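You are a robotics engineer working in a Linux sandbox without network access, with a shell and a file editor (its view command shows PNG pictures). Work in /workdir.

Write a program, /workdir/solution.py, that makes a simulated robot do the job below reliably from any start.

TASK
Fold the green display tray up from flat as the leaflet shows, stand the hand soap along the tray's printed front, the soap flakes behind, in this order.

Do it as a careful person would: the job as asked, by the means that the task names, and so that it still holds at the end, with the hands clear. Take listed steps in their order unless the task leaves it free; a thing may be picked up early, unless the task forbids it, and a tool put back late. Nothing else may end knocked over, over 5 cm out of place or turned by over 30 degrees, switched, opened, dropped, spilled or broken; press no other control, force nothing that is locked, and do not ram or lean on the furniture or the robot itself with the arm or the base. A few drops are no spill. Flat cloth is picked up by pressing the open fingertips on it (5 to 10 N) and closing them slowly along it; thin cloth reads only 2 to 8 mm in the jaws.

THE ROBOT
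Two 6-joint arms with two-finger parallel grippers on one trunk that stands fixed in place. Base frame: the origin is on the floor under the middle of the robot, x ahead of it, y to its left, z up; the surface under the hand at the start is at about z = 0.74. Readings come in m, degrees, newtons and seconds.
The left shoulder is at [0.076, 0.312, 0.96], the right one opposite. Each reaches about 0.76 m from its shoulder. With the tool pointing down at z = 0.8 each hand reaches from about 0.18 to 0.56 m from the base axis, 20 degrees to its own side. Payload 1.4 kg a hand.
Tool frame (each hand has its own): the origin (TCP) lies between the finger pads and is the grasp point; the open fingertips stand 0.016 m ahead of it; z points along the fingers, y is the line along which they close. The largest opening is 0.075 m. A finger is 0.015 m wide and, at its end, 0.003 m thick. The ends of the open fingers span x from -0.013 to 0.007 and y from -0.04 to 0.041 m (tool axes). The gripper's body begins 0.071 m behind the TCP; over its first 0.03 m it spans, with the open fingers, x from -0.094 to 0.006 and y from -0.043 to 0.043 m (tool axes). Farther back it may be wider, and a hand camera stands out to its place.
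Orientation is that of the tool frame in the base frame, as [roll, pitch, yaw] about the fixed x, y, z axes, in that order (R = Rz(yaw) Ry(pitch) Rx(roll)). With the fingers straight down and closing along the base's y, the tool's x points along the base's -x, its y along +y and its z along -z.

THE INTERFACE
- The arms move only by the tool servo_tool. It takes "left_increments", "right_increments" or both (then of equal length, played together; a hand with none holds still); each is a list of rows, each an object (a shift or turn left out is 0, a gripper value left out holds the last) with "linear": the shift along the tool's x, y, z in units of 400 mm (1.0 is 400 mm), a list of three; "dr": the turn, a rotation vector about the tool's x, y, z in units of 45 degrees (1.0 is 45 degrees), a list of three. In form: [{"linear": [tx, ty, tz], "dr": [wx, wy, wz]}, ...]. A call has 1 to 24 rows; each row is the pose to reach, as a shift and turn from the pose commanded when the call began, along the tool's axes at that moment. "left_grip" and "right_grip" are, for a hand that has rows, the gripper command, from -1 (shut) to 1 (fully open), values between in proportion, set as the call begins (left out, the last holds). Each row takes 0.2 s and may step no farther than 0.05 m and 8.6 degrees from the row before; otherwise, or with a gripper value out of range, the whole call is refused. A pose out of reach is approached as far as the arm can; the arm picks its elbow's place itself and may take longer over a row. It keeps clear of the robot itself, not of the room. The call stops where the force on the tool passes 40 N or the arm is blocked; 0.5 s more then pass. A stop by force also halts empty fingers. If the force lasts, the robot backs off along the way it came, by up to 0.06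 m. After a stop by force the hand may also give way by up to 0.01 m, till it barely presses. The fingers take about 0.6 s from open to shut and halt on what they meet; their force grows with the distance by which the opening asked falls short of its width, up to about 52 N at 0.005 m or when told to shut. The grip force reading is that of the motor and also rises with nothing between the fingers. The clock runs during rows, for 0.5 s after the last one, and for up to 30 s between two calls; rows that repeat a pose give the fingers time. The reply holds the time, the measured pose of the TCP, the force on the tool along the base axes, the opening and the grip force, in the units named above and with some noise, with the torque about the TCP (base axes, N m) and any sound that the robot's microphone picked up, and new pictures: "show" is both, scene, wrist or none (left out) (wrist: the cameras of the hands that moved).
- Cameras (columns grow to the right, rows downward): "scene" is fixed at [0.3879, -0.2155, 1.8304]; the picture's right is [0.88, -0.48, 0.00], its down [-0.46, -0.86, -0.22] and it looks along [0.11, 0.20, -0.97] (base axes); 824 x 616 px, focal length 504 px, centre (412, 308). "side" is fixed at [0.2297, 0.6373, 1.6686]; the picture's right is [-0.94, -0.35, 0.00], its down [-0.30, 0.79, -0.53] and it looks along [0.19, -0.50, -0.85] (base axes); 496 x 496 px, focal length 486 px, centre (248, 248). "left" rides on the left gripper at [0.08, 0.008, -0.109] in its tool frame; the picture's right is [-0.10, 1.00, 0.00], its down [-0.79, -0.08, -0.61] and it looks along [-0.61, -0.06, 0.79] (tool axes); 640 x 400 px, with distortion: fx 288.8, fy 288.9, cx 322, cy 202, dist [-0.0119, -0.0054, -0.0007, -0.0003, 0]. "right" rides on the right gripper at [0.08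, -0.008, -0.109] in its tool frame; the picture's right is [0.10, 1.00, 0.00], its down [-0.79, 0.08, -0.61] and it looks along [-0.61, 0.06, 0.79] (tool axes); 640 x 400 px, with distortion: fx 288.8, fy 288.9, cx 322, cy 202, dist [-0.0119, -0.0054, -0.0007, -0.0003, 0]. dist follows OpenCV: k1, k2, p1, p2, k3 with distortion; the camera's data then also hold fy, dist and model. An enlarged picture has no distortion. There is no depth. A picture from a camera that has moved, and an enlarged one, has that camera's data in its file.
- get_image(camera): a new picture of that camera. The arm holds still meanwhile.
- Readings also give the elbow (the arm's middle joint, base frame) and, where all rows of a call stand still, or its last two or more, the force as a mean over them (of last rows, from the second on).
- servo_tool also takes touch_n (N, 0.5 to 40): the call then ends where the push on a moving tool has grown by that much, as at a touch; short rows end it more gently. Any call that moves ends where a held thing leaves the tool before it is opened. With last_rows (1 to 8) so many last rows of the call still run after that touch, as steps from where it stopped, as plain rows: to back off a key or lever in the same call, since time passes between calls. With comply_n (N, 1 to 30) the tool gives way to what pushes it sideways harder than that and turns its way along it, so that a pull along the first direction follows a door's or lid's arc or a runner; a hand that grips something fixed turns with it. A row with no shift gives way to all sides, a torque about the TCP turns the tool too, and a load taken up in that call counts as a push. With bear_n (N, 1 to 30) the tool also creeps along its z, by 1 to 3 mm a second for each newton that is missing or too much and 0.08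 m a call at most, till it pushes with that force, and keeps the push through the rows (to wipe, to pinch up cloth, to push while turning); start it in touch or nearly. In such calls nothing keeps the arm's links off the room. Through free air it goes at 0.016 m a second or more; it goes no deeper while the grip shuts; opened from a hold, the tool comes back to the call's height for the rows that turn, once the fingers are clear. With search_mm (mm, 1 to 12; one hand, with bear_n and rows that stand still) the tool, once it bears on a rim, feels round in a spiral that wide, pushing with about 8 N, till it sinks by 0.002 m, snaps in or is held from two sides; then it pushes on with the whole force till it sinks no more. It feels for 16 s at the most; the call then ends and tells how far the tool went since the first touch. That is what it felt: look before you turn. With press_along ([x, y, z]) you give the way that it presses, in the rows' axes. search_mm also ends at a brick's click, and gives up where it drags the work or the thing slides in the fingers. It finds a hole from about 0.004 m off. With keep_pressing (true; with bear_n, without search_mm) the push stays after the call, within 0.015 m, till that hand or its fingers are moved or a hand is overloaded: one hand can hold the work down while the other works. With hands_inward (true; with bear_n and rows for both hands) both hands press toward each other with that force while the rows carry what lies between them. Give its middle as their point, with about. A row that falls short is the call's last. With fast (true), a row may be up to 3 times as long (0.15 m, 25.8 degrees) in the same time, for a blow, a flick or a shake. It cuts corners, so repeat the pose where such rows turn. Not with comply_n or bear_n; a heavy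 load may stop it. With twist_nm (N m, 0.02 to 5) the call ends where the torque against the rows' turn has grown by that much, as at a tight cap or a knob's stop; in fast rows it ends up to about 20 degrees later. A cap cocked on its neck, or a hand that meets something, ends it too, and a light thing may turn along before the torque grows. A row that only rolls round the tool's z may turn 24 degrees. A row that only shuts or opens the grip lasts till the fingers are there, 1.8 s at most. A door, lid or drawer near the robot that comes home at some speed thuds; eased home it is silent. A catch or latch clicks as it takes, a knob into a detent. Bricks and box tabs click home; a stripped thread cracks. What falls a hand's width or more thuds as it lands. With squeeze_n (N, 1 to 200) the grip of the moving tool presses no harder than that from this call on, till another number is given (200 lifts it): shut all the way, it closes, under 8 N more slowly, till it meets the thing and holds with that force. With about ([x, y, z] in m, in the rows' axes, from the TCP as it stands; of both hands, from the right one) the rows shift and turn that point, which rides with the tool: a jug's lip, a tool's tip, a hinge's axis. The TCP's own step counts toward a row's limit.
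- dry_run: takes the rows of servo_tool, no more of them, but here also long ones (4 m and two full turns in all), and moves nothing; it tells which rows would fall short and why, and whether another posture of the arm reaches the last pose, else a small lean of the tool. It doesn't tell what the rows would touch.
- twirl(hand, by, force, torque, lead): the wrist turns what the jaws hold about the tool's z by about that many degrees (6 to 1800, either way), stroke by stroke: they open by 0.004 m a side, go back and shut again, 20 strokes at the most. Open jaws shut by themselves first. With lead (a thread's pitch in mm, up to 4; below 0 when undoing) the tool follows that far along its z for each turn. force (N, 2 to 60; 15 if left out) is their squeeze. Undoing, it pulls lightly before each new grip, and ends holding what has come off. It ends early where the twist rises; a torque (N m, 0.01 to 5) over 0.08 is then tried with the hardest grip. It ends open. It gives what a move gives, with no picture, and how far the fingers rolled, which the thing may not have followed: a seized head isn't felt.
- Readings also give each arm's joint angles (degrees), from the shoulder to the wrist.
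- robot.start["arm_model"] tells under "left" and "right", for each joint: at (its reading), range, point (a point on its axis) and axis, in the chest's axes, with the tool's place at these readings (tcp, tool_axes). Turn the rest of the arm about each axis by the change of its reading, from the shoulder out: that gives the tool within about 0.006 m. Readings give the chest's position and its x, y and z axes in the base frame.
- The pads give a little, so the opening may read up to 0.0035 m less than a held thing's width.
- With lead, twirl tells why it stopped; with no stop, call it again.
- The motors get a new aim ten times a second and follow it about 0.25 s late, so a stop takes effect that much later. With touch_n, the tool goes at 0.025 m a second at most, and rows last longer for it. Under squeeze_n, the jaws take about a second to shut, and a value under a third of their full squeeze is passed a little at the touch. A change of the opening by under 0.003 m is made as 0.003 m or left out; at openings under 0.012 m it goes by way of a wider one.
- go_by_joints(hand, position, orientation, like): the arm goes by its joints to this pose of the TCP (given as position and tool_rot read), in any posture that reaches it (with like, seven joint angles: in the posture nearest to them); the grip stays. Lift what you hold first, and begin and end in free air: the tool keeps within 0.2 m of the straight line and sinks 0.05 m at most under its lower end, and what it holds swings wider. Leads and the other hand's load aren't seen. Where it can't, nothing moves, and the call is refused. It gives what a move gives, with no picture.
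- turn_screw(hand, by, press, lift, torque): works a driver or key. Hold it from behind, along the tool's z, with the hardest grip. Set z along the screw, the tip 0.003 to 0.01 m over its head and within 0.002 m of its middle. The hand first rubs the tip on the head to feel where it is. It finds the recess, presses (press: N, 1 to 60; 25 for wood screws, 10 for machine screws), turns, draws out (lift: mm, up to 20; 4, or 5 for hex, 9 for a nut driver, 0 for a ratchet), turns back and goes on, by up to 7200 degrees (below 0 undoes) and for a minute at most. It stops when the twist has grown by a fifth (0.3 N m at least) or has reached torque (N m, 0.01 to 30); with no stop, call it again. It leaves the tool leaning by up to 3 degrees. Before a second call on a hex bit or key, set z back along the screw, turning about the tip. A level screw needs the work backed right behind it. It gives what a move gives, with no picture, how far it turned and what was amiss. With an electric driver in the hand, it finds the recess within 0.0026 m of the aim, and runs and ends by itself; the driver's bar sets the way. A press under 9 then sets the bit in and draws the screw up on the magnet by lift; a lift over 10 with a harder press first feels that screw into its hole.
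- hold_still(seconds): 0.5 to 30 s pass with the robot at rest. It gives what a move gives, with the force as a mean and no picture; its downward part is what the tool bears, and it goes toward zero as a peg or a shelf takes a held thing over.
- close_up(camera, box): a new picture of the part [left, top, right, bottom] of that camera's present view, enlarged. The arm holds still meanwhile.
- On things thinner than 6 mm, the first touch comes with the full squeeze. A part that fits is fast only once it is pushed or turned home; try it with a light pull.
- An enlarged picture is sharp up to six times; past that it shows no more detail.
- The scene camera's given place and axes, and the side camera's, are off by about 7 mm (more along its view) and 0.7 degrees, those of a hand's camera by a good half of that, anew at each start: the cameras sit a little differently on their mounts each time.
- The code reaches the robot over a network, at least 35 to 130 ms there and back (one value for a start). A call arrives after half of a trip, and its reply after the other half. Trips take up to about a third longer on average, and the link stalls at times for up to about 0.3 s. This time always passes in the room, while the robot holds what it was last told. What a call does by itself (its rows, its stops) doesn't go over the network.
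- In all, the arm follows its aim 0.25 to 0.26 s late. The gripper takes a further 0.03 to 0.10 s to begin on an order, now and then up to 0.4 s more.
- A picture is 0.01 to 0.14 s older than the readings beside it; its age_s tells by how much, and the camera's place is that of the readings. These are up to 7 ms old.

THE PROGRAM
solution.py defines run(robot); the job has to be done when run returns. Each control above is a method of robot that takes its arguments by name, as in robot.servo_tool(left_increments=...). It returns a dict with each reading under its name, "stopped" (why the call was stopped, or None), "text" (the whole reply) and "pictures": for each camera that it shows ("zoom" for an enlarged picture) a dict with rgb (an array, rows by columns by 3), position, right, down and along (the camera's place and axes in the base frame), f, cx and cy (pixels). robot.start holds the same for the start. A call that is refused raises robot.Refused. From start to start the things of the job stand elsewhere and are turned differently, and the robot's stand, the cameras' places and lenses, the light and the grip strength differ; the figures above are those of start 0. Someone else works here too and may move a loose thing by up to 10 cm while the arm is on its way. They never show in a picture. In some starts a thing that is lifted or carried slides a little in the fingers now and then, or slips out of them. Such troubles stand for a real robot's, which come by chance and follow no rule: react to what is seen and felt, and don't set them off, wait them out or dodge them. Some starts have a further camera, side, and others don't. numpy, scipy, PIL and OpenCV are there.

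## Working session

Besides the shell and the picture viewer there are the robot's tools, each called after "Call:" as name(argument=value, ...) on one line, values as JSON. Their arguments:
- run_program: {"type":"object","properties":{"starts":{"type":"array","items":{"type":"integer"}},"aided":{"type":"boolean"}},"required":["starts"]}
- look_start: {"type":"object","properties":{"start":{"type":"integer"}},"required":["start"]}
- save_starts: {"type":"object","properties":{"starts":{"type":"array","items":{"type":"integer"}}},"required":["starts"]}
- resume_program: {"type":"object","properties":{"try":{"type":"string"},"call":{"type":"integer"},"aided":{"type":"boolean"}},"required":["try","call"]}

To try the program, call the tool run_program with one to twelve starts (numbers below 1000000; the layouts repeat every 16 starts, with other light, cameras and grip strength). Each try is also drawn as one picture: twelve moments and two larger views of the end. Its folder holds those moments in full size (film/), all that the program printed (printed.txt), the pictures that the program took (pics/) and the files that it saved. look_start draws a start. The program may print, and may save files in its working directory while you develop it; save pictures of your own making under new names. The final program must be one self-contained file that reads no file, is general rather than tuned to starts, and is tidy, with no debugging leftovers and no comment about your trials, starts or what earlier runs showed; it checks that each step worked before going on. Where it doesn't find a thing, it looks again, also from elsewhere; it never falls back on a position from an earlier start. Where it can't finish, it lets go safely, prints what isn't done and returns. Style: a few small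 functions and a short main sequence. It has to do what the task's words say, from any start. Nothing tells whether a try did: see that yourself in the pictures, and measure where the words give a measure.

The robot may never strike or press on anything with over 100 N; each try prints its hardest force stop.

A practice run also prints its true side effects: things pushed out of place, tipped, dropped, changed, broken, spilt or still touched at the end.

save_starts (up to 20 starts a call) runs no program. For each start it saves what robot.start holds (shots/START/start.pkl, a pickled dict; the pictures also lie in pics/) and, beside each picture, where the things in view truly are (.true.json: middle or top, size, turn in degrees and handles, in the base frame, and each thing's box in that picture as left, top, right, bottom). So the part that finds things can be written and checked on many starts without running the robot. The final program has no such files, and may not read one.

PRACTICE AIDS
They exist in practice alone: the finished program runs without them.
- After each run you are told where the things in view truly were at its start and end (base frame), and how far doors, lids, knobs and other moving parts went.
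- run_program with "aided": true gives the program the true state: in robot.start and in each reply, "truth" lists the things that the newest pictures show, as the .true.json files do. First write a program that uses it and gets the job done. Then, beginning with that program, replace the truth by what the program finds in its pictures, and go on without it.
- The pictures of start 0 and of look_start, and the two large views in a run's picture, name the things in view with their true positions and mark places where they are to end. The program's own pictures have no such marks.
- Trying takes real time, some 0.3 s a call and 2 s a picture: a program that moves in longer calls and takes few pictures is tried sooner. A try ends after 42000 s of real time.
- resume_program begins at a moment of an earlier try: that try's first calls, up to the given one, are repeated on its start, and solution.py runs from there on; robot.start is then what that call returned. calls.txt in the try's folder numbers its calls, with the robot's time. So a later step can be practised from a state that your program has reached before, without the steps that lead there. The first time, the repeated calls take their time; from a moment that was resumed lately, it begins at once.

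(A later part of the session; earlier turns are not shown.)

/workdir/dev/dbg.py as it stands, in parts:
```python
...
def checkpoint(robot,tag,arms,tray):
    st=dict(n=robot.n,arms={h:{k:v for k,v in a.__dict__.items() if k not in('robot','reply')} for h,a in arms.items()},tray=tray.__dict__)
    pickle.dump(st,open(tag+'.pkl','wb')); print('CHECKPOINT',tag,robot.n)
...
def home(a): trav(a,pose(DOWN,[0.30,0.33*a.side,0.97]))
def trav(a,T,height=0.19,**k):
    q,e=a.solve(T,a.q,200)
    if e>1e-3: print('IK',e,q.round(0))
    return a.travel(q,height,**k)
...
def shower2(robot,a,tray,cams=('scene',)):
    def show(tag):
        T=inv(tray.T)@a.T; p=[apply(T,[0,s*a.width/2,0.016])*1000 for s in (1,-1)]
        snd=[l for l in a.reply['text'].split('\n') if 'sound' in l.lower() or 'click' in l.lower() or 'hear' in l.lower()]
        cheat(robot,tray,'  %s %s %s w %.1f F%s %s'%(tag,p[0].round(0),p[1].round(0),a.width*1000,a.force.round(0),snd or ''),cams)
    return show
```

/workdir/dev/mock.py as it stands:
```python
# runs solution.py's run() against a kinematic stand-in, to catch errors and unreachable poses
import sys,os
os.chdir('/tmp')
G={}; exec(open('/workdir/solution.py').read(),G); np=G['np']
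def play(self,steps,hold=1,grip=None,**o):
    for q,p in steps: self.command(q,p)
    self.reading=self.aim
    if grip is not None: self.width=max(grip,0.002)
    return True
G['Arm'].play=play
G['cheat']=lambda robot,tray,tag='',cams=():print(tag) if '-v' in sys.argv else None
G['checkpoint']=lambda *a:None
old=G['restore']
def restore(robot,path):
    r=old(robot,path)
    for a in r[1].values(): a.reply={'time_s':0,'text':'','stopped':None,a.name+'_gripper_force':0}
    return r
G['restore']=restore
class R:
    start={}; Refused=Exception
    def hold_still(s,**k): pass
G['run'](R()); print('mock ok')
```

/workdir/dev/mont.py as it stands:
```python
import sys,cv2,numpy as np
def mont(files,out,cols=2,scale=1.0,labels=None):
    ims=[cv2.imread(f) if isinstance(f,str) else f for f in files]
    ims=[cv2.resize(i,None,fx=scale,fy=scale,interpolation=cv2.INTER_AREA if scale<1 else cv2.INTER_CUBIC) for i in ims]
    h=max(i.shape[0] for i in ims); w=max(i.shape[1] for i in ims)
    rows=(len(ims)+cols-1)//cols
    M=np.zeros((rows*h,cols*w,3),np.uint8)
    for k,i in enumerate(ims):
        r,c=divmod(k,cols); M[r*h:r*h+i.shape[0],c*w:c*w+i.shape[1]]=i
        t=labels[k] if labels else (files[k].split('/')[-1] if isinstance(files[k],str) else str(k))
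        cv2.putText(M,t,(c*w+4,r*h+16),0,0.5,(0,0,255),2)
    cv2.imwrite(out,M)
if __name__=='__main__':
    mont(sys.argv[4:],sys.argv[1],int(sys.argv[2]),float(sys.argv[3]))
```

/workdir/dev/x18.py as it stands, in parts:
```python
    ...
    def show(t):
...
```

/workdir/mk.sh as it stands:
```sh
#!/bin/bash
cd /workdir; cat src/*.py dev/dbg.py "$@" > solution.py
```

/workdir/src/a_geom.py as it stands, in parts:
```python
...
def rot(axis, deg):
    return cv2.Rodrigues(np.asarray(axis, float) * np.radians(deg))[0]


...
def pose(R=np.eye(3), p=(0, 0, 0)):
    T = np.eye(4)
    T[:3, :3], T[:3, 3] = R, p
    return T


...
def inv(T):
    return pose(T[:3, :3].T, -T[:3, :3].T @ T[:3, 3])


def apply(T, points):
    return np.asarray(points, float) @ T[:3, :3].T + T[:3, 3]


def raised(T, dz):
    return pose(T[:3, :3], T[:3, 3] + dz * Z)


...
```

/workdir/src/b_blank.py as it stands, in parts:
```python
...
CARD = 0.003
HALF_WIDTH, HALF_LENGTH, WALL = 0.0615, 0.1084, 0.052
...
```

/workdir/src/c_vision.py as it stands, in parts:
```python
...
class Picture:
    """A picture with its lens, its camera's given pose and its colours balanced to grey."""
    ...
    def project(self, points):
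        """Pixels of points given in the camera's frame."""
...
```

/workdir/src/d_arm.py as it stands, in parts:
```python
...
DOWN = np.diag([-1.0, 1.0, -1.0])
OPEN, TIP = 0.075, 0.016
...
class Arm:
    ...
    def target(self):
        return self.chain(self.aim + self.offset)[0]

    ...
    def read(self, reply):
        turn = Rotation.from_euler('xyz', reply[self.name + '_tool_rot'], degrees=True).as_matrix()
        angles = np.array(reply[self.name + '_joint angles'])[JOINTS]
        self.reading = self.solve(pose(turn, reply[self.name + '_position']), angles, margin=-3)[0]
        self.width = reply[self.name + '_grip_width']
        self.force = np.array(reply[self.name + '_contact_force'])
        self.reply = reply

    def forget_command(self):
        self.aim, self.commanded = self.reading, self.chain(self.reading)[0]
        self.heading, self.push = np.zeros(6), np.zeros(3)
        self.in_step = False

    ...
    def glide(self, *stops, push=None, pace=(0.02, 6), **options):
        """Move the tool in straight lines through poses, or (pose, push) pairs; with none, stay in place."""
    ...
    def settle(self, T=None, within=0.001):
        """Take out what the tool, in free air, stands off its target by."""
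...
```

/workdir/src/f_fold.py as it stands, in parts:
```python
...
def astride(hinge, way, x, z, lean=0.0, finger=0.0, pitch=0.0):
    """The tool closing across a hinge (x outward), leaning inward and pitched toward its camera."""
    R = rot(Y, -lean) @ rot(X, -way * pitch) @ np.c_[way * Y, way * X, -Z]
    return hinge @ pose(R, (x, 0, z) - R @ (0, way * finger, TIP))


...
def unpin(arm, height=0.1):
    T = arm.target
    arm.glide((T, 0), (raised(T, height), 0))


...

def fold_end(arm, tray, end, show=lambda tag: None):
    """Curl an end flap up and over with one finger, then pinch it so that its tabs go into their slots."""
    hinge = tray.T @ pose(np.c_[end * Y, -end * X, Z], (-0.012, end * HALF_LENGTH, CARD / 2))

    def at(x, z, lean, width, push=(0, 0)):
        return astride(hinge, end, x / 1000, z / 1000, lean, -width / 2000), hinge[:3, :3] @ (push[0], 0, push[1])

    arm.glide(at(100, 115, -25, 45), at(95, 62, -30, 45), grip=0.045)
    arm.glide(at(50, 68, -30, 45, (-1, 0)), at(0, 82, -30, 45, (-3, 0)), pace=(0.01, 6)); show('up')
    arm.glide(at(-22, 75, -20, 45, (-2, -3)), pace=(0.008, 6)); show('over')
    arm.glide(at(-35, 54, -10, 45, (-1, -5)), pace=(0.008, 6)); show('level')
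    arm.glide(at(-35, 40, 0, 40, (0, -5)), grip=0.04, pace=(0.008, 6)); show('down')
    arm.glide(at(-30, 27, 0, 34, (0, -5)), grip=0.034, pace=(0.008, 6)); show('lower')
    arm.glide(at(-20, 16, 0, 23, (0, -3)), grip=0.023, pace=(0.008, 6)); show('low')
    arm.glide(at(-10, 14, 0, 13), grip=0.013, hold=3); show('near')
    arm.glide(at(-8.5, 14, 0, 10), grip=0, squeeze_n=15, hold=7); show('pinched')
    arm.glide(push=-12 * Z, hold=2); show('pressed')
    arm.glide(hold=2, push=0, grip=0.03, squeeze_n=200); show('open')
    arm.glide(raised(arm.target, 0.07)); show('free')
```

```bash
cd /workdir && head -c 1500 runs/053_start9/printed.txt; python3 dev/mont.py v/a.png 3 1.0 runs/053_start9/z_near_{left,side,right}.png runs/053_start9/z_pinched_{left,side,right}.png
```

```text
stop right stopped in row 3 (right hand): the held thing left the tool; the commanded pose is now the measured one []
CHECKPOINT near 362
  near [ -9. -93.  18.] [  -9. -107.   18.] w 14.1 F[ 5.  4. -2.]  [0.382, -0.003] -92.0 BW=84 FW=83 LBE=89 LFE=85 RBE=89 RFE=89 RIW=98 ROW=89 RWT=74
time_s: 627.9
left_position: [0.3614, 0.0107, 0.7563]
left_tool_rot: [-156.1, 0.8, 177.7]
left_contact_force: [-0.3, 0.0, 1.0]
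left_mean force: [-0.34, 0.32, 0.84]
left_torque: [-0.01, 0.07, -0.06]
left_grip_width: 0.0
left_gripper_force: 37.6
left_joint angles: [32.9, 44.7, 0.0, 100.5, 21.5, 70.0, 32.8]
left_elbow: [0.2331, 0.188, 1.1479]
right_position: [0.3653, -0.1045, 0.7769]
right_tool_rot: [176.5, -0.7, 178.1]
right_contact_force: [5.4, 4.5, -1.5]
right_mean force: [5.02, 4.3, -0.82]
right_torque: [0.0, 0.05, -0.06]
right_grip_width: 0.0141
right_gripper_force: 5.7
right_joint angles: [27.6, 39.9, 0.0, 99.3, 39.7, 86.6, 29.6]
right_elbow: [0.228, -0.2122, 1.163]
right joints allow a turn about the tool's z of: [90.0, -150.0]
chest position: [0.0002, 0.0, 0.96]
chest axes: [[1.0, 0.0, 0.0], [0.0, 1.0, 0.0], [0.0, 0.0, 1.0]]
  pinched [ -11. -100.   17.] [ -11. -109.   17.] w 9.0 F[ 4.  2. -1.]  [0.384, -0.004] -92.0 BW=84 FW=83 LBE=89 LFE=85 RBE=90 RFE=90 RIW=110 ROW=90 RWT=70
time_s: 630.8
left_position: [0.3615, 0.0106, 0.7563]
left_tool_rot: [-156.1, 0.8, 177.7]
left_contact_force: [-0.3, -0.4, 1.9]
left_mean force: [-0.27, 0.23, 1.11]
left_torque: [0.02, 0.06, 0.02]
left_grip_width: 
```

View /workdir/v/a.png

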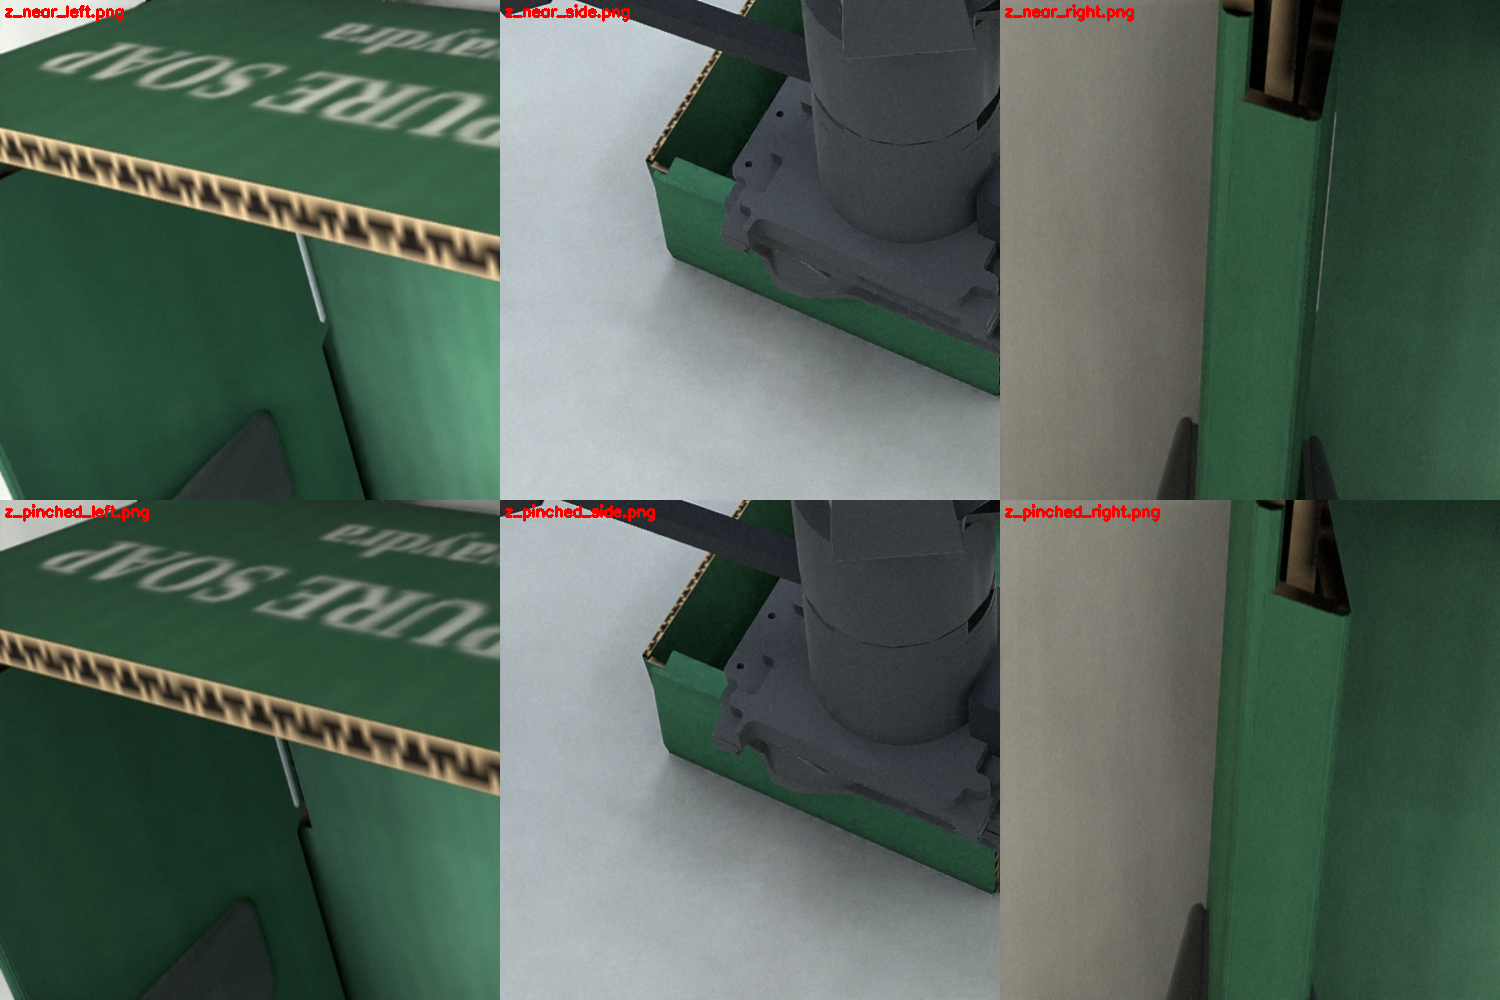

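```bash
cd /workdir && cat > dev/x19.py <<'E'
def run(robot):
    robot,arms,tray=restore(robot,'053_start9/near')
    a,b,e=arms['right'],arms['left'],-1
    sh=shower2(robot,a,tray,('scene','side',a.name))
    a.glide(grip=0,squeeze_n=20,hold=7); sh('pinched')
    robot.hold_still(seconds=10)
    a.glide(grip=0.016,squeeze_n=200,hold=4); sh('16')
    a.glide(grip=0.03,hold=4); sh('30')
    a.glide(raised(a.target,0.07)); sh('free')
    T=astride(tray.T@pose(np.c_[-X,-Y,Z]),1,0,0.057)@pose(p=(0,0,0)); T=pose(p=tray.T[:3,1]*e*0.102)@T
    print(T); b.forget_command(); unpin(b,0.1); home(b)
    trav(a,raised(T,0.02),0.09,grip=0.06); a.settle()
    a.glide(T)
    for f in (10,16,22,28,33):
        a.glide(push=-f*Z,hold=2); print({k:v for k,v in a.reply.items() if 'left' not in k and 'right' not in k and 'chest' not in k and k not in('text','pictures','truth')}); sh('F%d'%f)
    unpin(a,0.05); sh('free'); home(a); checkpoint(robot,'locked',arms,tray)
E
./mk.sh dev/x19.py; python3 dev/mock.py
```

```text
[[-0.0349 -0.9994  0.      0.3764]
 [-0.9994  0.0349  0.     -0.1079]
 [ 0.      0.     -1.      0.813 ]
 [ 0.      0.      0.      1.    ]]
{'time_s': 0, 'stopped': None}
{'time_s': 0, 'stopped': None}
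{'time_s': 0, 'stopped': None}
{'time_s': 0, 'stopped': None}
{'time_s': 0, 'stopped': None}
mock ok
```

Call:
resume_program(try="053_start9", call=362, aided=true)

```text
start 9: the program ran to its end; ended at 678 s after 50 calls; force stops 0; side effects: none; picture: runs/054_start9/film.png
truly, at the start (base frame, m): green display tray middle [0.363, 0.035, 0.741], turned -83.0 degrees; hand soap box middle [0.301, 0.449, 0.78], turned 45.0 degrees; hand soap box middle [0.436, 0.372, 0.78], turned 161.0 degrees; hand soap box middle [0.543, 0.295, 0.78], turned -22.0 degrees; soap flakes box middle [0.421, -0.271, 0.802], turned 110.0 degrees; soap flakes box middle [0.526, -0.168, 0.802], turned -174.0 degrees; green display tray right inner wall middle [0.386, -0.158, 0.741], turned to 0.0 degrees (shut 90.0, open 0.0); green display tray left inner wall middle [0.341, 0.227, 0.741], turned to 0.0 degrees (shut 90.0, open 0.0); green display tray right wall top middle [0.383, -0.129, 0.741], turned to 0.0 degrees (shut 90.0, open 0.0); green display tray right front ear middle [0.293, -0.107, 0.741], turned to 0.0 degrees (shut 90.0, open 0.0); green display tray left wall top middle [0.344, 0.198, 0.741], turned to 0.0 degrees (shut 90.0, open 0.0); green display tray right outer wall middle [0.379, -0.1, 0.741], turned to 0.0 degrees (shut 90.0, open 0.0); green display tray left outer wall middle [0.348, 0.169, 0.741], turned to 0.0 degrees (shut 90.0, open 0.0)
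truly, at the end (base frame, m): green display tray middle [0.382, -0.01, 0.741], turned -93.0 degrees; hand soap box middle [0.273, 0.579, 0.78], turned 20.0 degrees; hand soap box middle [0.398, 0.562, 0.78], turned -159.0 degrees; hand soap box middle [0.542, 0.294, 0.78], turned -22.0 degrees; soap flakes box middle [0.301, -0.54, 0.802], turned -31.0 degrees; soap flakes box middle [0.434, -0.467, 0.802], turned 149.0 degrees; green display tray right wall top middle [0.374, -0.151, 0.787], turned to 44.1 degrees (shut 90.0, open 0.0); green display tray right inner wall middle [0.375, -0.126, 0.798], turned to 65.3 degrees (shut 90.0, open 0.0); green display tray left inner wall middle [0.392, 0.184, 0.742], turned to 0.0 degrees (shut 90.0, open 0.0); green display tray right outer wall middle [0.375, -0.135, 0.762], turned to 51.6 degrees (shut 90.0, open 0.0); green display tray right front ear middle [0.338, -0.114, 0.77], turned to 87.7 degrees (shut 90.0, open 0.0); green display tray left wall top middle [0.391, 0.154, 0.742], turned to 0.0 degrees (shut 90.0, open 0.0); green display tray left front ear middle [0.35, 0.099, 0.77], turned to 85.4 degrees (shut 90.0, open 0.0); green display tray right back ear middle [0.413, -0.119, 0.769], turned to 86.5 degrees (shut 90.0, open 0.0); green display tray left outer wall middle [0.389, 0.125, 0.742], turned to 0.3 degrees (shut 90.0, open 0.0); green display tray left back ear middle [0.424, 0.093, 0.769], turned to 88.4 degrees (shut 90.0, open 0.0)
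truly, parts that move: green display tray right inner wall turns from 90 (shut) to 0 (open) degrees: 0 at the start, 0 to 110.1 on the way, 65.3 at the end; green display tray left inner wall turns from 90 (shut) to 0 (open) degrees: 0 at the start, 0 to 0 on the way, 0 at the end; green display tray right wall top turns from 90 (shut) to 0 (open) degrees: 0 at the start, 0 to 89.7 on the way, 44.1 at the end; green display tray right front ear turns from 90 (shut) to 0 (open) degrees: 0 at the start, 0 to 100.6 on the way, 87.7 at the end; green display tray left wall top turns from 90 (shut) to 0 (open) degrees: 0 at the start, 0 to 0 on the way, 0 at the end; green display tray right outer wall turns from 90 (shut) to 0 (open) degrees: 0 at the start, 0 to 90.7 on the way, 51.6 at the end; green display tray left outer wall turns from 90 (shut) to 0 (open) degrees: 0 at the start, 0 to 0.3 on the way, 0.3 at the end; green display tray front wall turns from 90 (shut) to 0 (open) degrees: 82.9 at the start, 82.8 to 85.8 on the way, 83 at the end
  pinched [ -9. -97.  18.] [  -9. -106.   17.] w 9.0 F[ 6.  3. -0.]  [0.383, -0.003] -92.0 BW=84 FW=83 LBE=89 LFE=85 RBE=90 RFE=90 RIW=110 ROW=90 RWT=70
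  16 [-12. -97.  17.] [ -12. -114.   17.] w 16.3 F[ 1.  2. -0.]  [0.383, -0.007] -92.0 BW=84 FW=83 LBE=88 LFE=85 RBE=89 RFE=89 RIW=101 ROW=89 RWT=68
  30 [-12. -86.  18.] [ -12. -117.   17.] w 30.4 F[ 3.  2. -1.]  [0.383, -0.01] -92.0 BW=84 FW=83 LBE=88 LFE=85 RBE=89 RFE=89 RIW=89 ROW=88 RWT=66
  free [-13. -88.  83.] [ -13. -118.   83.] w 30.1 F[-1. -1. -2.]  [0.382, -0.01] -93.0 BW=84 FW=83 LBE=88 LFE=85 RBE=86 RFE=88 RIW=65 ROW=52 RWT=47
[[-0.0523 -0.9986  0.      0.3767]
 [-0.9986  0.0523  0.     -0.1119]
 [ 0.      0.     -1.      0.813 ]
 [ 0.      0.      0.      1.    ]]
{'stopped': None, 'time_s': 663.2}
  F10 [-30. -99.  55.] [  30. -100.   55.] w 60.2 F[ 1.  1. 13.]  [0.382, -0.01] -93.0 BW=84 FW=83 LBE=88 LFE=85 RBE=86 RFE=90 RIW=71 ROW=51 RWT=48
{'stopped': None, 'time_s': 664.6}
  F16 [-30. -97.  53.] [ 30. -98.  53.] w 60.2 F[ 0.  2. 19.]  [0.382, -0.01] -93.0 BW=84 FW=84 LBE=88 LFE=85 RBE=92 RFE=95 RIW=76 ROW=55 RWT=44
{'stopped': None, 'time_s': 666.1}
  F22 [-31. -94.  51.] [ 29. -95.  51.] w 60.2 F[-4.  2. 25.]  [0.382, -0.01] -93.0 BW=85 FW=85 LBE=88 LFE=85 RBE=96 RFE=100 RIW=76 ROW=58 RWT=44
{'stopped': None, 'time_s': 667.5}
  F28 [-34. -96.  45.] [ 26. -97.  45.] w 60.2 F[-2.  2. 29.]  [0.382, -0.01] -93.0 BW=86 FW=86 LBE=88 LFE=85 RBE=97 RFE=101 RIW=77 ROW=58 RWT=44
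{'stopped': None, 'time_s': 668.9}
  F33 [-34. -96.  45.] [ 26. -97.  44.] w 60.2 F[-2.  2. 35.]  [0.382, -0.01] -93.0 BW=86 FW=86 LBE=88 LFE=85 RBE=97 RFE=101 RIW=77 ROW=58 RWT=44
  free [ -32. -100.  108.] [  29. -101.  108.] w 60.2 F[ 0.  1. -2.]  [0.382, -0.01] -93.0 BW=84 FW=83 LBE=88 LFE=85 RBE=86 RFE=88 RIW=65 ROW=52 RWT=44
CHECKPOINT locked 412
```

```bash
cd /workdir && python3 - <<'E'
s=open('src/f_fold.py').read()
a=s.index("def fold_end")
s=s[:a]+'''def fold_end(arm, tray, end, show=lambda tag: None):
    """Curl an end flap up and over with one finger, then pinch it so that its tabs stand over their slots."""
    hinge = tray.T @ pose(np.c_[end * Y, -end * X, Z], (-0.005, end * HALF_LENGTH, CARD / 2))

    def at(x, z, lean, width, push=(0, 0), pitch=0):
        return astride(hinge, end, x / 1000, z / 1000, lean, -width / 2000, pitch), hinge[:3, :3] @ (push[0], 0, push[1])

    arm.glide(at(100, 115, -25, 45), at(95, 62, -30, 45), grip=0.045)
    arm.glide(at(50, 68, -30, 45, (-1, 0)), at(0, 82, -30, 45, (-3, 0)), pace=(0.01, 6))
    arm.glide(at(-22, 75, -20, 45, (-2, -3), 10), pace=(0.008, 6))
    arm.glide(at(-35, 54, -10, 45, (-1, -5), 25), pace=(0.008, 6)); show('level')
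    arm.glide(at(-37, 40, 0, 45, (0, -5), 40), pace=(0.008, 6))
    arm.glide(at(-33, 27, 0, 36, (0, -5), 40), grip=0.036, pace=(0.008, 6))
    arm.glide(at(-24, 20, 0, 26, (0, -3), 40), grip=0.026, pace=(0.008, 6)); show('low')
    arm.robot.hold_still(seconds=15); show('set')
    arm.glide(at(-8.5, 20, 0, 10, (0, 0), 40), grip=0.011, squeeze_n=200, hold=2); show('quick')
'''
open('src/f_fold.py','w').write(s)
E
cat > dev/x20.py <<'E'
def run(robot):
    robot,arms,tray=restore(robot,'052_start9/creased')
    a,b,e=arms['right'],arms['left'],-1
    sh=shower2(robot,a,tray,('scene','side',a.name)); sb=shower2(robot,b,tray,('scene','side',a.name))
    fold_end(a,tray,e,sh)
    a.glide(grip=0,squeeze_n=20,hold=7); sh('pinched')
    b.forget_command(); unpin(b,0.1); home(b)
    D=pose(p=(-0.01,0.09,0)); a.glide(D@a.target,push=-2*Z); sh('slid')
    checkpoint(robot,'pinched',arms,tray)
    T=astride(tray.T@pose(np.c_[X,Y,Z],(0.04,e*0.101,0)),1,0,0.057,-12,0,8)
    trav(b,raised(T,0.02),0.12,grip=0); b.settle()
    b.glide(T); sb('touch')
    for f in (8,14,20,26,32):
        b.glide(push=-f*Z,hold=2); sb('F%d'%f)
    unpin(b,0.05); home(b)
    a.glide(grip=0.03,squeeze_n=200,push=0,hold=4); a.glide(a.target@pose(p=-0.07*Z)); sh('free'); home(a); checkpoint(robot,'locked',arms,tray)
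E
./mk.sh dev/x20.py; python3 dev/mock.py
```

```text
IK 0.04476319638227982 [ 47.  82.   5.  87.  76. -44.]Traceback (most recent call last):
  File "/workdir/dev/mock.py", line 22, in <module>
    G['run'](R()); print('mock ok')
    ~~~~~~~~^^^^^
  File "<string>", line 885, in run
  File "<string>", line 479, in glide
Trouble: the left arm cannot reach that far
```

```bash
cd /workdir && sed -i "s/a.glide(D@a.target,push=-2\*Z); sh('slid')/a.glide(D@a.target,push=-2*Z); tray.place[:2]+=D[:2,3]; sh('slid')/" dev/x20.py && ./mk.sh dev/x20.py; python3 dev/mock.py
```

```text
Traceback (most recent call last):
  File "/workdir/dev/mock.py", line 22, in <module>
    G['run'](R()); print('mock ok')
    ~~~~~~~~^^^^^
  File "<string>", line 888, in run
  File "<string>", line 664, in unpin
  File "<string>", line 479, in glide
Trouble: the left arm cannot reach that far
```

```bash
cd /workdir && sed -i "s/unpin(b,0.05); home(b)/unpin(b,0.02); home(b)/" dev/x20.py && ./mk.sh dev/x20.py; python3 dev/mock.py
```

```text
mock ok
```

Call:
resume_program(try="052_start9", call=354, aided=true)

```text
start 9: the program ran to its end; ended at 687 s after 68 calls; force stops 0; side effects: soap tray right side is still touched; soap tray right inner is still touched; picture: runs/055_start9/film.png
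truly, at the start (base frame, m): green display tray middle [0.363, 0.035, 0.741], turned -83.0 degrees; hand soap box middle [0.301, 0.449, 0.78], turned 45.0 degrees; hand soap box middle [0.436, 0.372, 0.78], turned 161.0 degrees; hand soap box middle [0.543, 0.295, 0.78], turned -22.0 degrees; soap flakes box middle [0.421, -0.271, 0.802], turned 110.0 degrees; soap flakes box middle [0.526, -0.168, 0.802], turned -174.0 degrees; green display tray right inner wall middle [0.386, -0.158, 0.741], turned to 0.0 degrees (shut 90.0, open 0.0); green display tray left inner wall middle [0.341, 0.227, 0.741], turned to 0.0 degrees (shut 90.0, open 0.0); green display tray right wall top middle [0.383, -0.129, 0.741], turned to 0.0 degrees (shut 90.0, open 0.0); green display tray right front ear middle [0.293, -0.107, 0.741], turned to 0.0 degrees (shut 90.0, open 0.0); green display tray left wall top middle [0.344, 0.198, 0.741], turned to 0.0 degrees (shut 90.0, open 0.0); green display tray right outer wall middle [0.379, -0.1, 0.741], turned to 0.0 degrees (shut 90.0, open 0.0); green display tray left outer wall middle [0.348, 0.169, 0.741], turned to 0.0 degrees (shut 90.0, open 0.0)
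truly, at the end (base frame, m): green display tray middle [0.28, -0.255, 0.887], turned -80.0 degrees; hand soap box middle [0.273, 0.579, 0.78], turned 20.0 degrees; hand soap box middle [0.398, 0.562, 0.78], turned -159.0 degrees; hand soap box middle [0.542, 0.294, 0.78], turned -22.0 degrees; soap flakes box middle [0.301, -0.54, 0.802], turned -31.0 degrees; soap flakes box middle [0.434, -0.467, 0.802], turned 149.0 degrees; green display tray right front ear middle [0.271, -0.328, 0.975], turned to 89.1 degrees (shut 90.0, open 0.0); green display tray right outer wall middle [0.306, -0.335, 0.962], turned to 87.3 degrees (shut 90.0, open 0.0); green display tray right inner wall middle [0.306, -0.315, 0.959], turned to 86.6 degrees (shut 90.0, open 0.0); green display tray right wall top middle [0.316, -0.319, 0.983], turned to 62.8 degrees (shut 90.0, open 0.0); green display tray right back ear middle [0.34, -0.333, 0.946], turned to 89.1 degrees (shut 90.0, open 0.0); green display tray front wall middle [0.23, -0.237, 0.933], turned to 83.4 degrees (shut 90.0, open 0.0); green display tray back wall middle [0.349, -0.245, 0.883], turned to 83.6 degrees (shut 90.0, open 0.0); green display tray left front ear middle [0.24, -0.146, 0.872], turned to 85.4 degrees (shut 90.0, open 0.0); green display tray left back ear middle [0.309, -0.152, 0.843], turned to 88.0 degrees (shut 90.0, open 0.0); green display tray left outer wall middle [0.26, -0.138, 0.822], turned to 0.8 degrees (shut 90.0, open 0.0)
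truly, parts that move: green display tray right inner wall turns from 90 (shut) to 0 (open) degrees: 0 at the start, 0 to 110.3 on the way, 86.6 at the end; green display tray left inner wall turns from 90 (shut) to 0 (open) degrees: 0 at the start, 0 to 0 on the way, 0 at the end; green display tray right wall top turns from 90 (shut) to 0 (open) degrees: 0 at the start, 0 to 86.3 on the way, 62.8 at the end; green display tray right front ear turns from 90 (shut) to 0 (open) degrees: 0 at the start, 0 to 91.6 on the way, 89.1 at the end; green display tray left wall top turns from 90 (shut) to 0 (open) degrees: 0 at the start, 0 to 0 on the way, 0 at the end; green display tray right outer wall turns from 90 (shut) to 0 (open) degrees: 0 at the start, 0 to 90.6 on the way, 87.3 at the end; green display tray left outer wall turns from 90 (shut) to 0 (open) degrees: 0 at the start, 0 to 0.8 on the way, 0.8 at the end; green display tray front wall turns from 90 (shut) to 0 (open) degrees: 82.9 at the start, 82.8 to 84.1 on the way, 83.4 at the end
  level [ -7. -70.  55.] [  -7. -114.   47.] w 44.8 F[5. 2. 1.]  [0.38, -0.007] -92.0 BW=84 FW=83 LBE=89 LFE=85 RBE=92 RFE=92 RIW=36 ROW=91 RWT=66
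  low [-16. -83.  12.] [ -16. -108.   12.] w 25.9 F[-2.  2.  5.]  [0.38, -0.007] -92.0 BW=84 FW=84 LBE=89 LFE=85 RBE=89 RFE=89 RIW=76 ROW=89 RWT=86
  set [-16. -83.  12.] [ -16. -108.   12.] w 25.9 F[-2.  2.  5.]  [0.38, -0.007] -92.0 BW=84 FW=84 LBE=89 LFE=85 RBE=89 RFE=89 RIW=76 ROW=89 RWT=86
stop right stopped in row 3 (right hand): the held thing left the tool; the commanded pose is now the measured one []
  quick [-13. -96.  16.] [ -13. -107.   16.] w 10.6 F[-2.  0.  1.]  [0.38, -0.007] -92.0 BW=84 FW=83 LBE=89 LFE=85 RBE=90 RFE=90 RIW=106 ROW=90 RWT=70
  pinched [-13. -98.  16.] [ -13. -106.   16.] w 8.6 F[-1. -1. -0.]  [0.38, -0.007] -92.0 BW=84 FW=83 LBE=89 LFE=85 RBE=90 RFE=90 RIW=110 ROW=90 RWT=70
  slid [-11. -99.  16.] [ -11. -107.   16.] w 8.6 F[-1. -5.  6.]  [0.377, 0.08] -92.0 tilt 1 BW=84 FW=83 LBE=89 LFE=85 RBE=90 RFE=90 RIW=110 ROW=90 RWT=70
CHECKPOINT pinched 385
IK 0.002545923266158406 [ 41.  72.  25.  87.  76. -50.]
  touch [  40. -101.   59.] [  40. -101.   59.] w 0.0 F[-3.  2.  5.]  [0.376, 0.08] -92.0 BW=84 FW=83 LBE=89 LFE=85 RBE=90 RFE=90 RIW=110 ROW=90 RWT=70
  F8 [  41. -100.   57.] [  41. -100.   57.] w 0.0 F[ 1.  0. 15.]  [0.376, 0.08] -92.0 BW=84 FW=83 LBE=89 LFE=85 RBE=90 RFE=90 RIW=110 ROW=90 RWT=70
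  F14 [  41. -101.   56.] [  41. -101.   56.] w 0.0 F[-6.  3. 20.]  [0.376, 0.08] -92.0 BW=84 FW=83 LBE=89 LFE=85 RBE=90 RFE=90 RIW=110 ROW=90 RWT=71
  F20 [  40. -100.   54.] [  40. -100.   54.] w 0.0 F[-0. -0. 25.]  [0.376, 0.08] -92.0 BW=84 FW=83 LBE=89 LFE=85 RBE=90 RFE=90 RIW=109 ROW=90 RWT=71
stop left None ['w 1 (row 1: the arm would meet the other arm; short by 0.024 m and 2.0 degrees)']
  F26 [  40. -100.   54.] [  40. -100.   54.] w 0.0 F[-1. -1. 26.]  [0.376, 0.08] -92.0 BW=84 FW=83 LBE=89 LFE=85 RBE=90 RFE=90 RIW=109 ROW=90 RWT=71
stop left None ['w 1 (row 1: the arm would meet the other arm; short by 0.021 m and 1.0 degrees)']
  F32 [  40. -100.   54.] [  40. -100.   54.] w 0.0 F[-1. -0. 26.]  [0.376, 0.08] -92.0 BW=84 FW=83 LBE=89 LFE=85 RBE=90 RFE=90 RIW=109 ROW=90 RWT=71
stop right None ["ow 3 (row 3: the arm would meet the robot's body; short by 0.019 m and 0.0 degrees)"]
  free [-39. -78.  46.] [ -39. -108.   45.] w 29.8 F[ 3.  3. -3.]  [0.352, 0.076] -91.0 tilt 6 BW=84 FW=83 LBE=88 LFE=85 RBE=89 RFE=89 RIW=90 ROW=88 RWT=67
CHECKPOINT locked 422
```

```bash
cd /workdir && cat > dev/x21.py <<'E'
def zoom(robot,cam,P,half,name):
    p=Picture(robot.get_image(camera=cam)['pictures'][cam]); c=p.project(apply(inv(p.T),P)[None])[0]
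    h,w=p.green.shape; c=np.clip(c,half,(w-half,h-half))
    r=robot.close_up(camera=cam,box=[int(c[0]-half),int(c[1]-half),int(c[0]+half),int(c[1]+half)])
    cv2.imwrite(name+'.png',cv2.resize(np.asarray(r['pictures']['zoom']['rgb'])[...,::-1],(500,500)))
def run(robot):
    robot,arms,tray=restore(robot,'055_start9/pinched')
    a,b,e=arms['right'],arms['left'],-1
    sh=shower2(robot,a,tray,('scene','side',a.name)); sb=shower2(robot,b,tray,('scene','side',a.name))
    D=pose(p=(0,0.035,0)); a.glide(D@a.target,push=-2*Z); tray.place[:2]+=D[:2,3]; sh('slid')
    a.glide(grip=0.0125,squeeze_n=200,hold=3); sh('loose')
    T=astride(tray.T@pose(np.c_[X,Y,Z],(0.05,e*0.101,0)),1,0,0.057,-16,0,8)
    trav(b,raised(T,0.02),0.12,grip=0); b.settle()
    b.glide(T)
    for f in (10,20,28,34):
        b.glide(push=-f*Z,hold=2); sb('F%d'%f)
    for w in (0.016,0.02,0.0125,0.0):
        a.glide(grip=w,hold=3); sh('w')
    print(a.reply['text'][-300:]); print([k for k in a.reply])
    unpin(b,0.02); sh('eased')
    for k,(P,R) in enumerate((((0.03,0.21,0.003),0),((0.03,0.101,0.003),0))):
        P=apply(tray.T,P); C=pose(rot(X,0)@np.c_[[0,1,0],[-0.79,0,-0.61],[0.61,0,-0.79]]*[-1,1,1],P-0.145*np.array([0.61,0,-0.79]))
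        T=pose(DOWN,P+(0.03,0,0.045+0.04*k))
        trav(b,T,0.12,grip=OPEN); zoom(robot,'left',P,45,'z%d'%k)
    home(b)
E
./mk.sh dev/x21.py; sed -i 's/^G\[.checkpoint.\]=.*/&\nG["zoom"]=lambda *a:None/' dev/mock.py;  python3 dev/mock.py
```

```text
IK 0.005738174898788237 [ 37.  69.  31.  87.  74. -55.]

['time_s', 'text', 'stopped', 'right_gripper_force']
mock ok
```

Call:
resume_program(try="055_start9", call=385, aided=true)

```text
start 9: the program crashed; ended at 680 s after 45 calls; force stops 0; side effects: soap tray right side is still touched; soap tray right roll is still touched; soap tray right inner is still touched; picture: runs/056_start9/film.png
truly, at the start (base frame, m): green display tray middle [0.363, 0.035, 0.741], turned -83.0 degrees; hand soap box middle [0.301, 0.449, 0.78], turned 45.0 degrees; hand soap box middle [0.436, 0.372, 0.78], turned 161.0 degrees; hand soap box middle [0.543, 0.295, 0.78], turned -22.0 degrees; soap flakes box middle [0.421, -0.271, 0.802], turned 110.0 degrees; soap flakes box middle [0.526, -0.168, 0.802], turned -174.0 degrees; green display tray right inner wall middle [0.386, -0.158, 0.741], turned to 0.0 degrees (shut 90.0, open 0.0); green display tray left inner wall middle [0.341, 0.227, 0.741], turned to 0.0 degrees (shut 90.0, open 0.0); green display tray right wall top middle [0.383, -0.129, 0.741], turned to 0.0 degrees (shut 90.0, open 0.0); green display tray right front ear middle [0.293, -0.107, 0.741], turned to 0.0 degrees (shut 90.0, open 0.0); green display tray left wall top middle [0.344, 0.198, 0.741], turned to 0.0 degrees (shut 90.0, open 0.0); green display tray right outer wall middle [0.379, -0.1, 0.741], turned to 0.0 degrees (shut 90.0, open 0.0); green display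 tray left outer wall middle [0.348, 0.169, 0.741], turned to 0.0 degrees (shut 90.0, open 0.0)
truly, at the end (base frame, m): green display tray middle [0.376, 0.112, 0.742], turned -92.0 degrees; hand soap box middle [0.273, 0.579, 0.78], turned 20.0 degrees; hand soap box middle [0.398, 0.562, 0.78], turned -159.0 degrees; hand soap box middle [0.542, 0.294, 0.78], turned -22.0 degrees; soap flakes box middle [0.434, -0.467, 0.802], turned 149.0 degrees; green display tray right front ear middle [0.337, 0.008, 0.768], turned to 89.8 degrees (shut 90.0, open 0.0); green display tray right inner wall middle [0.373, 0.01, 0.768], turned to 86.5 degrees (shut 90.0, open 0.0); green display tray right outer wall middle [0.372, 0.004, 0.768], turned to 90.3 degrees (shut 90.0, open 0.0); green display tray right wall top middle [0.373, 0.008, 0.794], turned to 94.1 degrees (shut 90.0, open 0.0); green display tray right back ear middle [0.408, 0.006, 0.768], turned to 89.8 degrees (shut 90.0, open 0.0); green display tray back wall middle [0.439, 0.11, 0.768], turned to 87.7 degrees (shut 90.0, open 0.0); green display tray front wall middle [0.313, 0.114, 0.768], turned to 86.7 degrees (shut 90.0, open 0.0); green display tray left back ear middle [0.415, 0.216, 0.768], turned to 88.5 degrees (shut 90.0, open 0.0); green display tray left front ear middle [0.344, 0.22, 0.768], turned to 85.3 degrees (shut 90.0, open 0.0); green display tray left outer wall middle [0.381, 0.247, 0.742], turned to 0.1 degrees (shut 90.0, open 0.0); green display tray left wall top middle [0.382, 0.277, 0.742], turned to 0.0 degrees (shut 90.0, open 0.0)
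truly, parts that move: green display tray right inner wall turns from 90 (shut) to 0 (open) degrees: 0 at the start, 0 to 110.3 on the way, 86.5 at the end; green display tray left inner wall turns from 90 (shut) to 0 (open) degrees: 0 at the start, 0 to 0 on the way, -0 at the end; green display tray right wall top turns from 90 (shut) to 0 (open) degrees: 0 at the start, 0 to 94.1 on the way, 94.1 at the end; green display tray right front ear turns from 90 (shut) to 0 (open) degrees: 0 at the start, 0 to 91.6 on the way, 89.8 at the end; green display tray left wall top turns from 90 (shut) to 0 (open) degrees: 0 at the start, 0 to 0 on the way, 0 at the end; green display tray right outer wall turns from 90 (shut) to 0 (open) degrees: 0 at the start, 0 to 90.6 on the way, 90.3 at the end; green display tray left outer wall turns from 90 (shut) to 0 (open) degrees: 0 at the start, 0 to 0.3 on the way, 0.1 at the end; green display tray front wall turns from 90 (shut) to 0 (open) degrees: 82.9 at the start, 82.8 to 86.7 on the way, 86.7 at the end
w 1 (row 1: the arm would meet the other arm; short by 0.016 m and 1.0 degrees)']
  F28 [  51. -102.   55.] [  51. -102.   55.] w 0.0 F[-3.  2. 24.]  [0.376, 0.112] -92.0 BW=84 FW=83 LBE=89 LFE=85 RBE=90 RFE=90 RIW=105 ROW=90 RWT=71
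stop left None ['w 1 (row 1: the arm would meet the other arm; short by 0.022 m and 1.0 degrees)']
  F34 [  51. -102.   55.] [  51. -102.   55.] w 0.0 F[-2.  2. 24.]  [0.376, 0.112] -92.0 BW=84 FW=83 LBE=89 LFE=85 RBE=90 RFE=90 RIW=105 ROW=90 RWT=71
  w [-21. -92.   9.] [ -21. -108.    9.] w 16.0 F[-1. -2.  2.]  [0.376, 0.112] -92.0 BW=84 FW=83 LBE=89 LFE=85 RBE=90 RFE=90 RIW=105 ROW=90 RWT=71
  w [-22. -91.   8.] [ -21. -111.    8.] w 19.8 F[-1. -4.  3.]  [0.376, 0.112] -92.0 BW=84 FW=83 LBE=89 LFE=85 RBE=90 RFE=90 RIW=106 ROW=90 RWT=70
  w [-22. -94.   7.] [ -22. -107.    8.] w 12.8 F[-2. -4.  3.] ['heard: click, click'] [0.376, 0.112] -92.0 BW=86 FW=84 LBE=88 LFE=85 RBE=90 RFE=90 RIW=96 ROW=90 RWT=83
  w [-22. -95.   8.] [ -22. -104.    8.] w 8.6 F[-2. -4.  3.]  [0.376, 0.112] -92.0 BW=88 FW=87 LBE=88 LFE=85 RBE=90 RFE=90 RIW=86 ROW=90 RWT=94
086
right_gripper_force: 50.3
right_joint angles: [54.8, 36.6, 0.0, 113.6, 7.2, 117.9, 50.2]
right_elbow: [0.1618, -0.1551, 1.1721]
right joints allow a turn about the tool's z of: [60.0, 0.0]
chest position: [-0.0001, 0.0, 0.96]
chest axes: [[1.0, 0.0, 0.0003], [0.0, 1.0, 0.0], [-0.0003, 0.0, 1.0]]
['stopped', 'text', 'time_s', 'left_position', 'left_tool_rot', 'left_contact_force', 'left_mean force', 'left_torque', 'left_grip_width', 'left_gripper_force', 'left_joint angles', 'left_elbow', 'right_position', 'right_tool_rot', 'right_contact_force', 'right_mean force', 'right_torque', 'right_grip_width', 'right_gripper_force', 'right_joint angles', 'right_elbow', "right joints allow a turn about the tool's z of", 'chest position', 'chest axes', 'truth', 'pictures']
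Traceback (most recent call last):
  File "solution.py", line 893, in run
    unpin(b,0.02); sh('eased')
    ~~~~~^^^^^^^^
  File "solution.py", line 664, in unpin
    arm.glide((T, 0), (raised(T, height), 0))
    ~~~~~~~~~^^^^^^^^^^^^^^^^^^^^^^^^^^^^^^^^
  File "solution.py", line 479, in glide
    raise Trouble(f'the {self.name} arm cannot reach that far')
<run_path>.Trouble: the left arm cannot reach that far
```

```bash
cd /workdir; ls; ls dev src; wc -l src/*.py; cat mk.sh
```

```text
dev
mk.sh
pics
runs
shots
solution.py
src
start0
v
dev:
an1.py
an2.py
an3.py
an4.py
an5.py
an6.py
an7.py
an8.py
dbg.py
e1.py
e2.py
e3.py
e4.py
e5.py
e6.py
geo.py
lib0.py
lib1.py
lib2.py
mock.py
mont.py
off.py
sim2.py
t1.py
t2.py
t3.py
top.py
x1.py
x10.py
x11.py
x12.py
x13.py
x14.py
x15.py
x16.py
x17.py
x18.py
x19.py
x2.py
x20.py
x21.py
x3.py
x4.py
x5.py
x6.py
x7.py
x8.py
x9.py

src:
a_geom.py
b_blank.py
c_vision.py
d_arm.py
e_tray.py
f_fold.py
g_boxes.py
   78 src/a_geom.py
   79 src/b_blank.py
  177 src/c_vision.py
  192 src/d_arm.py
   36 src/e_tray.py
  181 src/f_fold.py
   38 src/g_boxes.py
  781 total
#!/bin/bash
cd /workdir; cat src/*.py dev/dbg.py "$@" > solution.py
```

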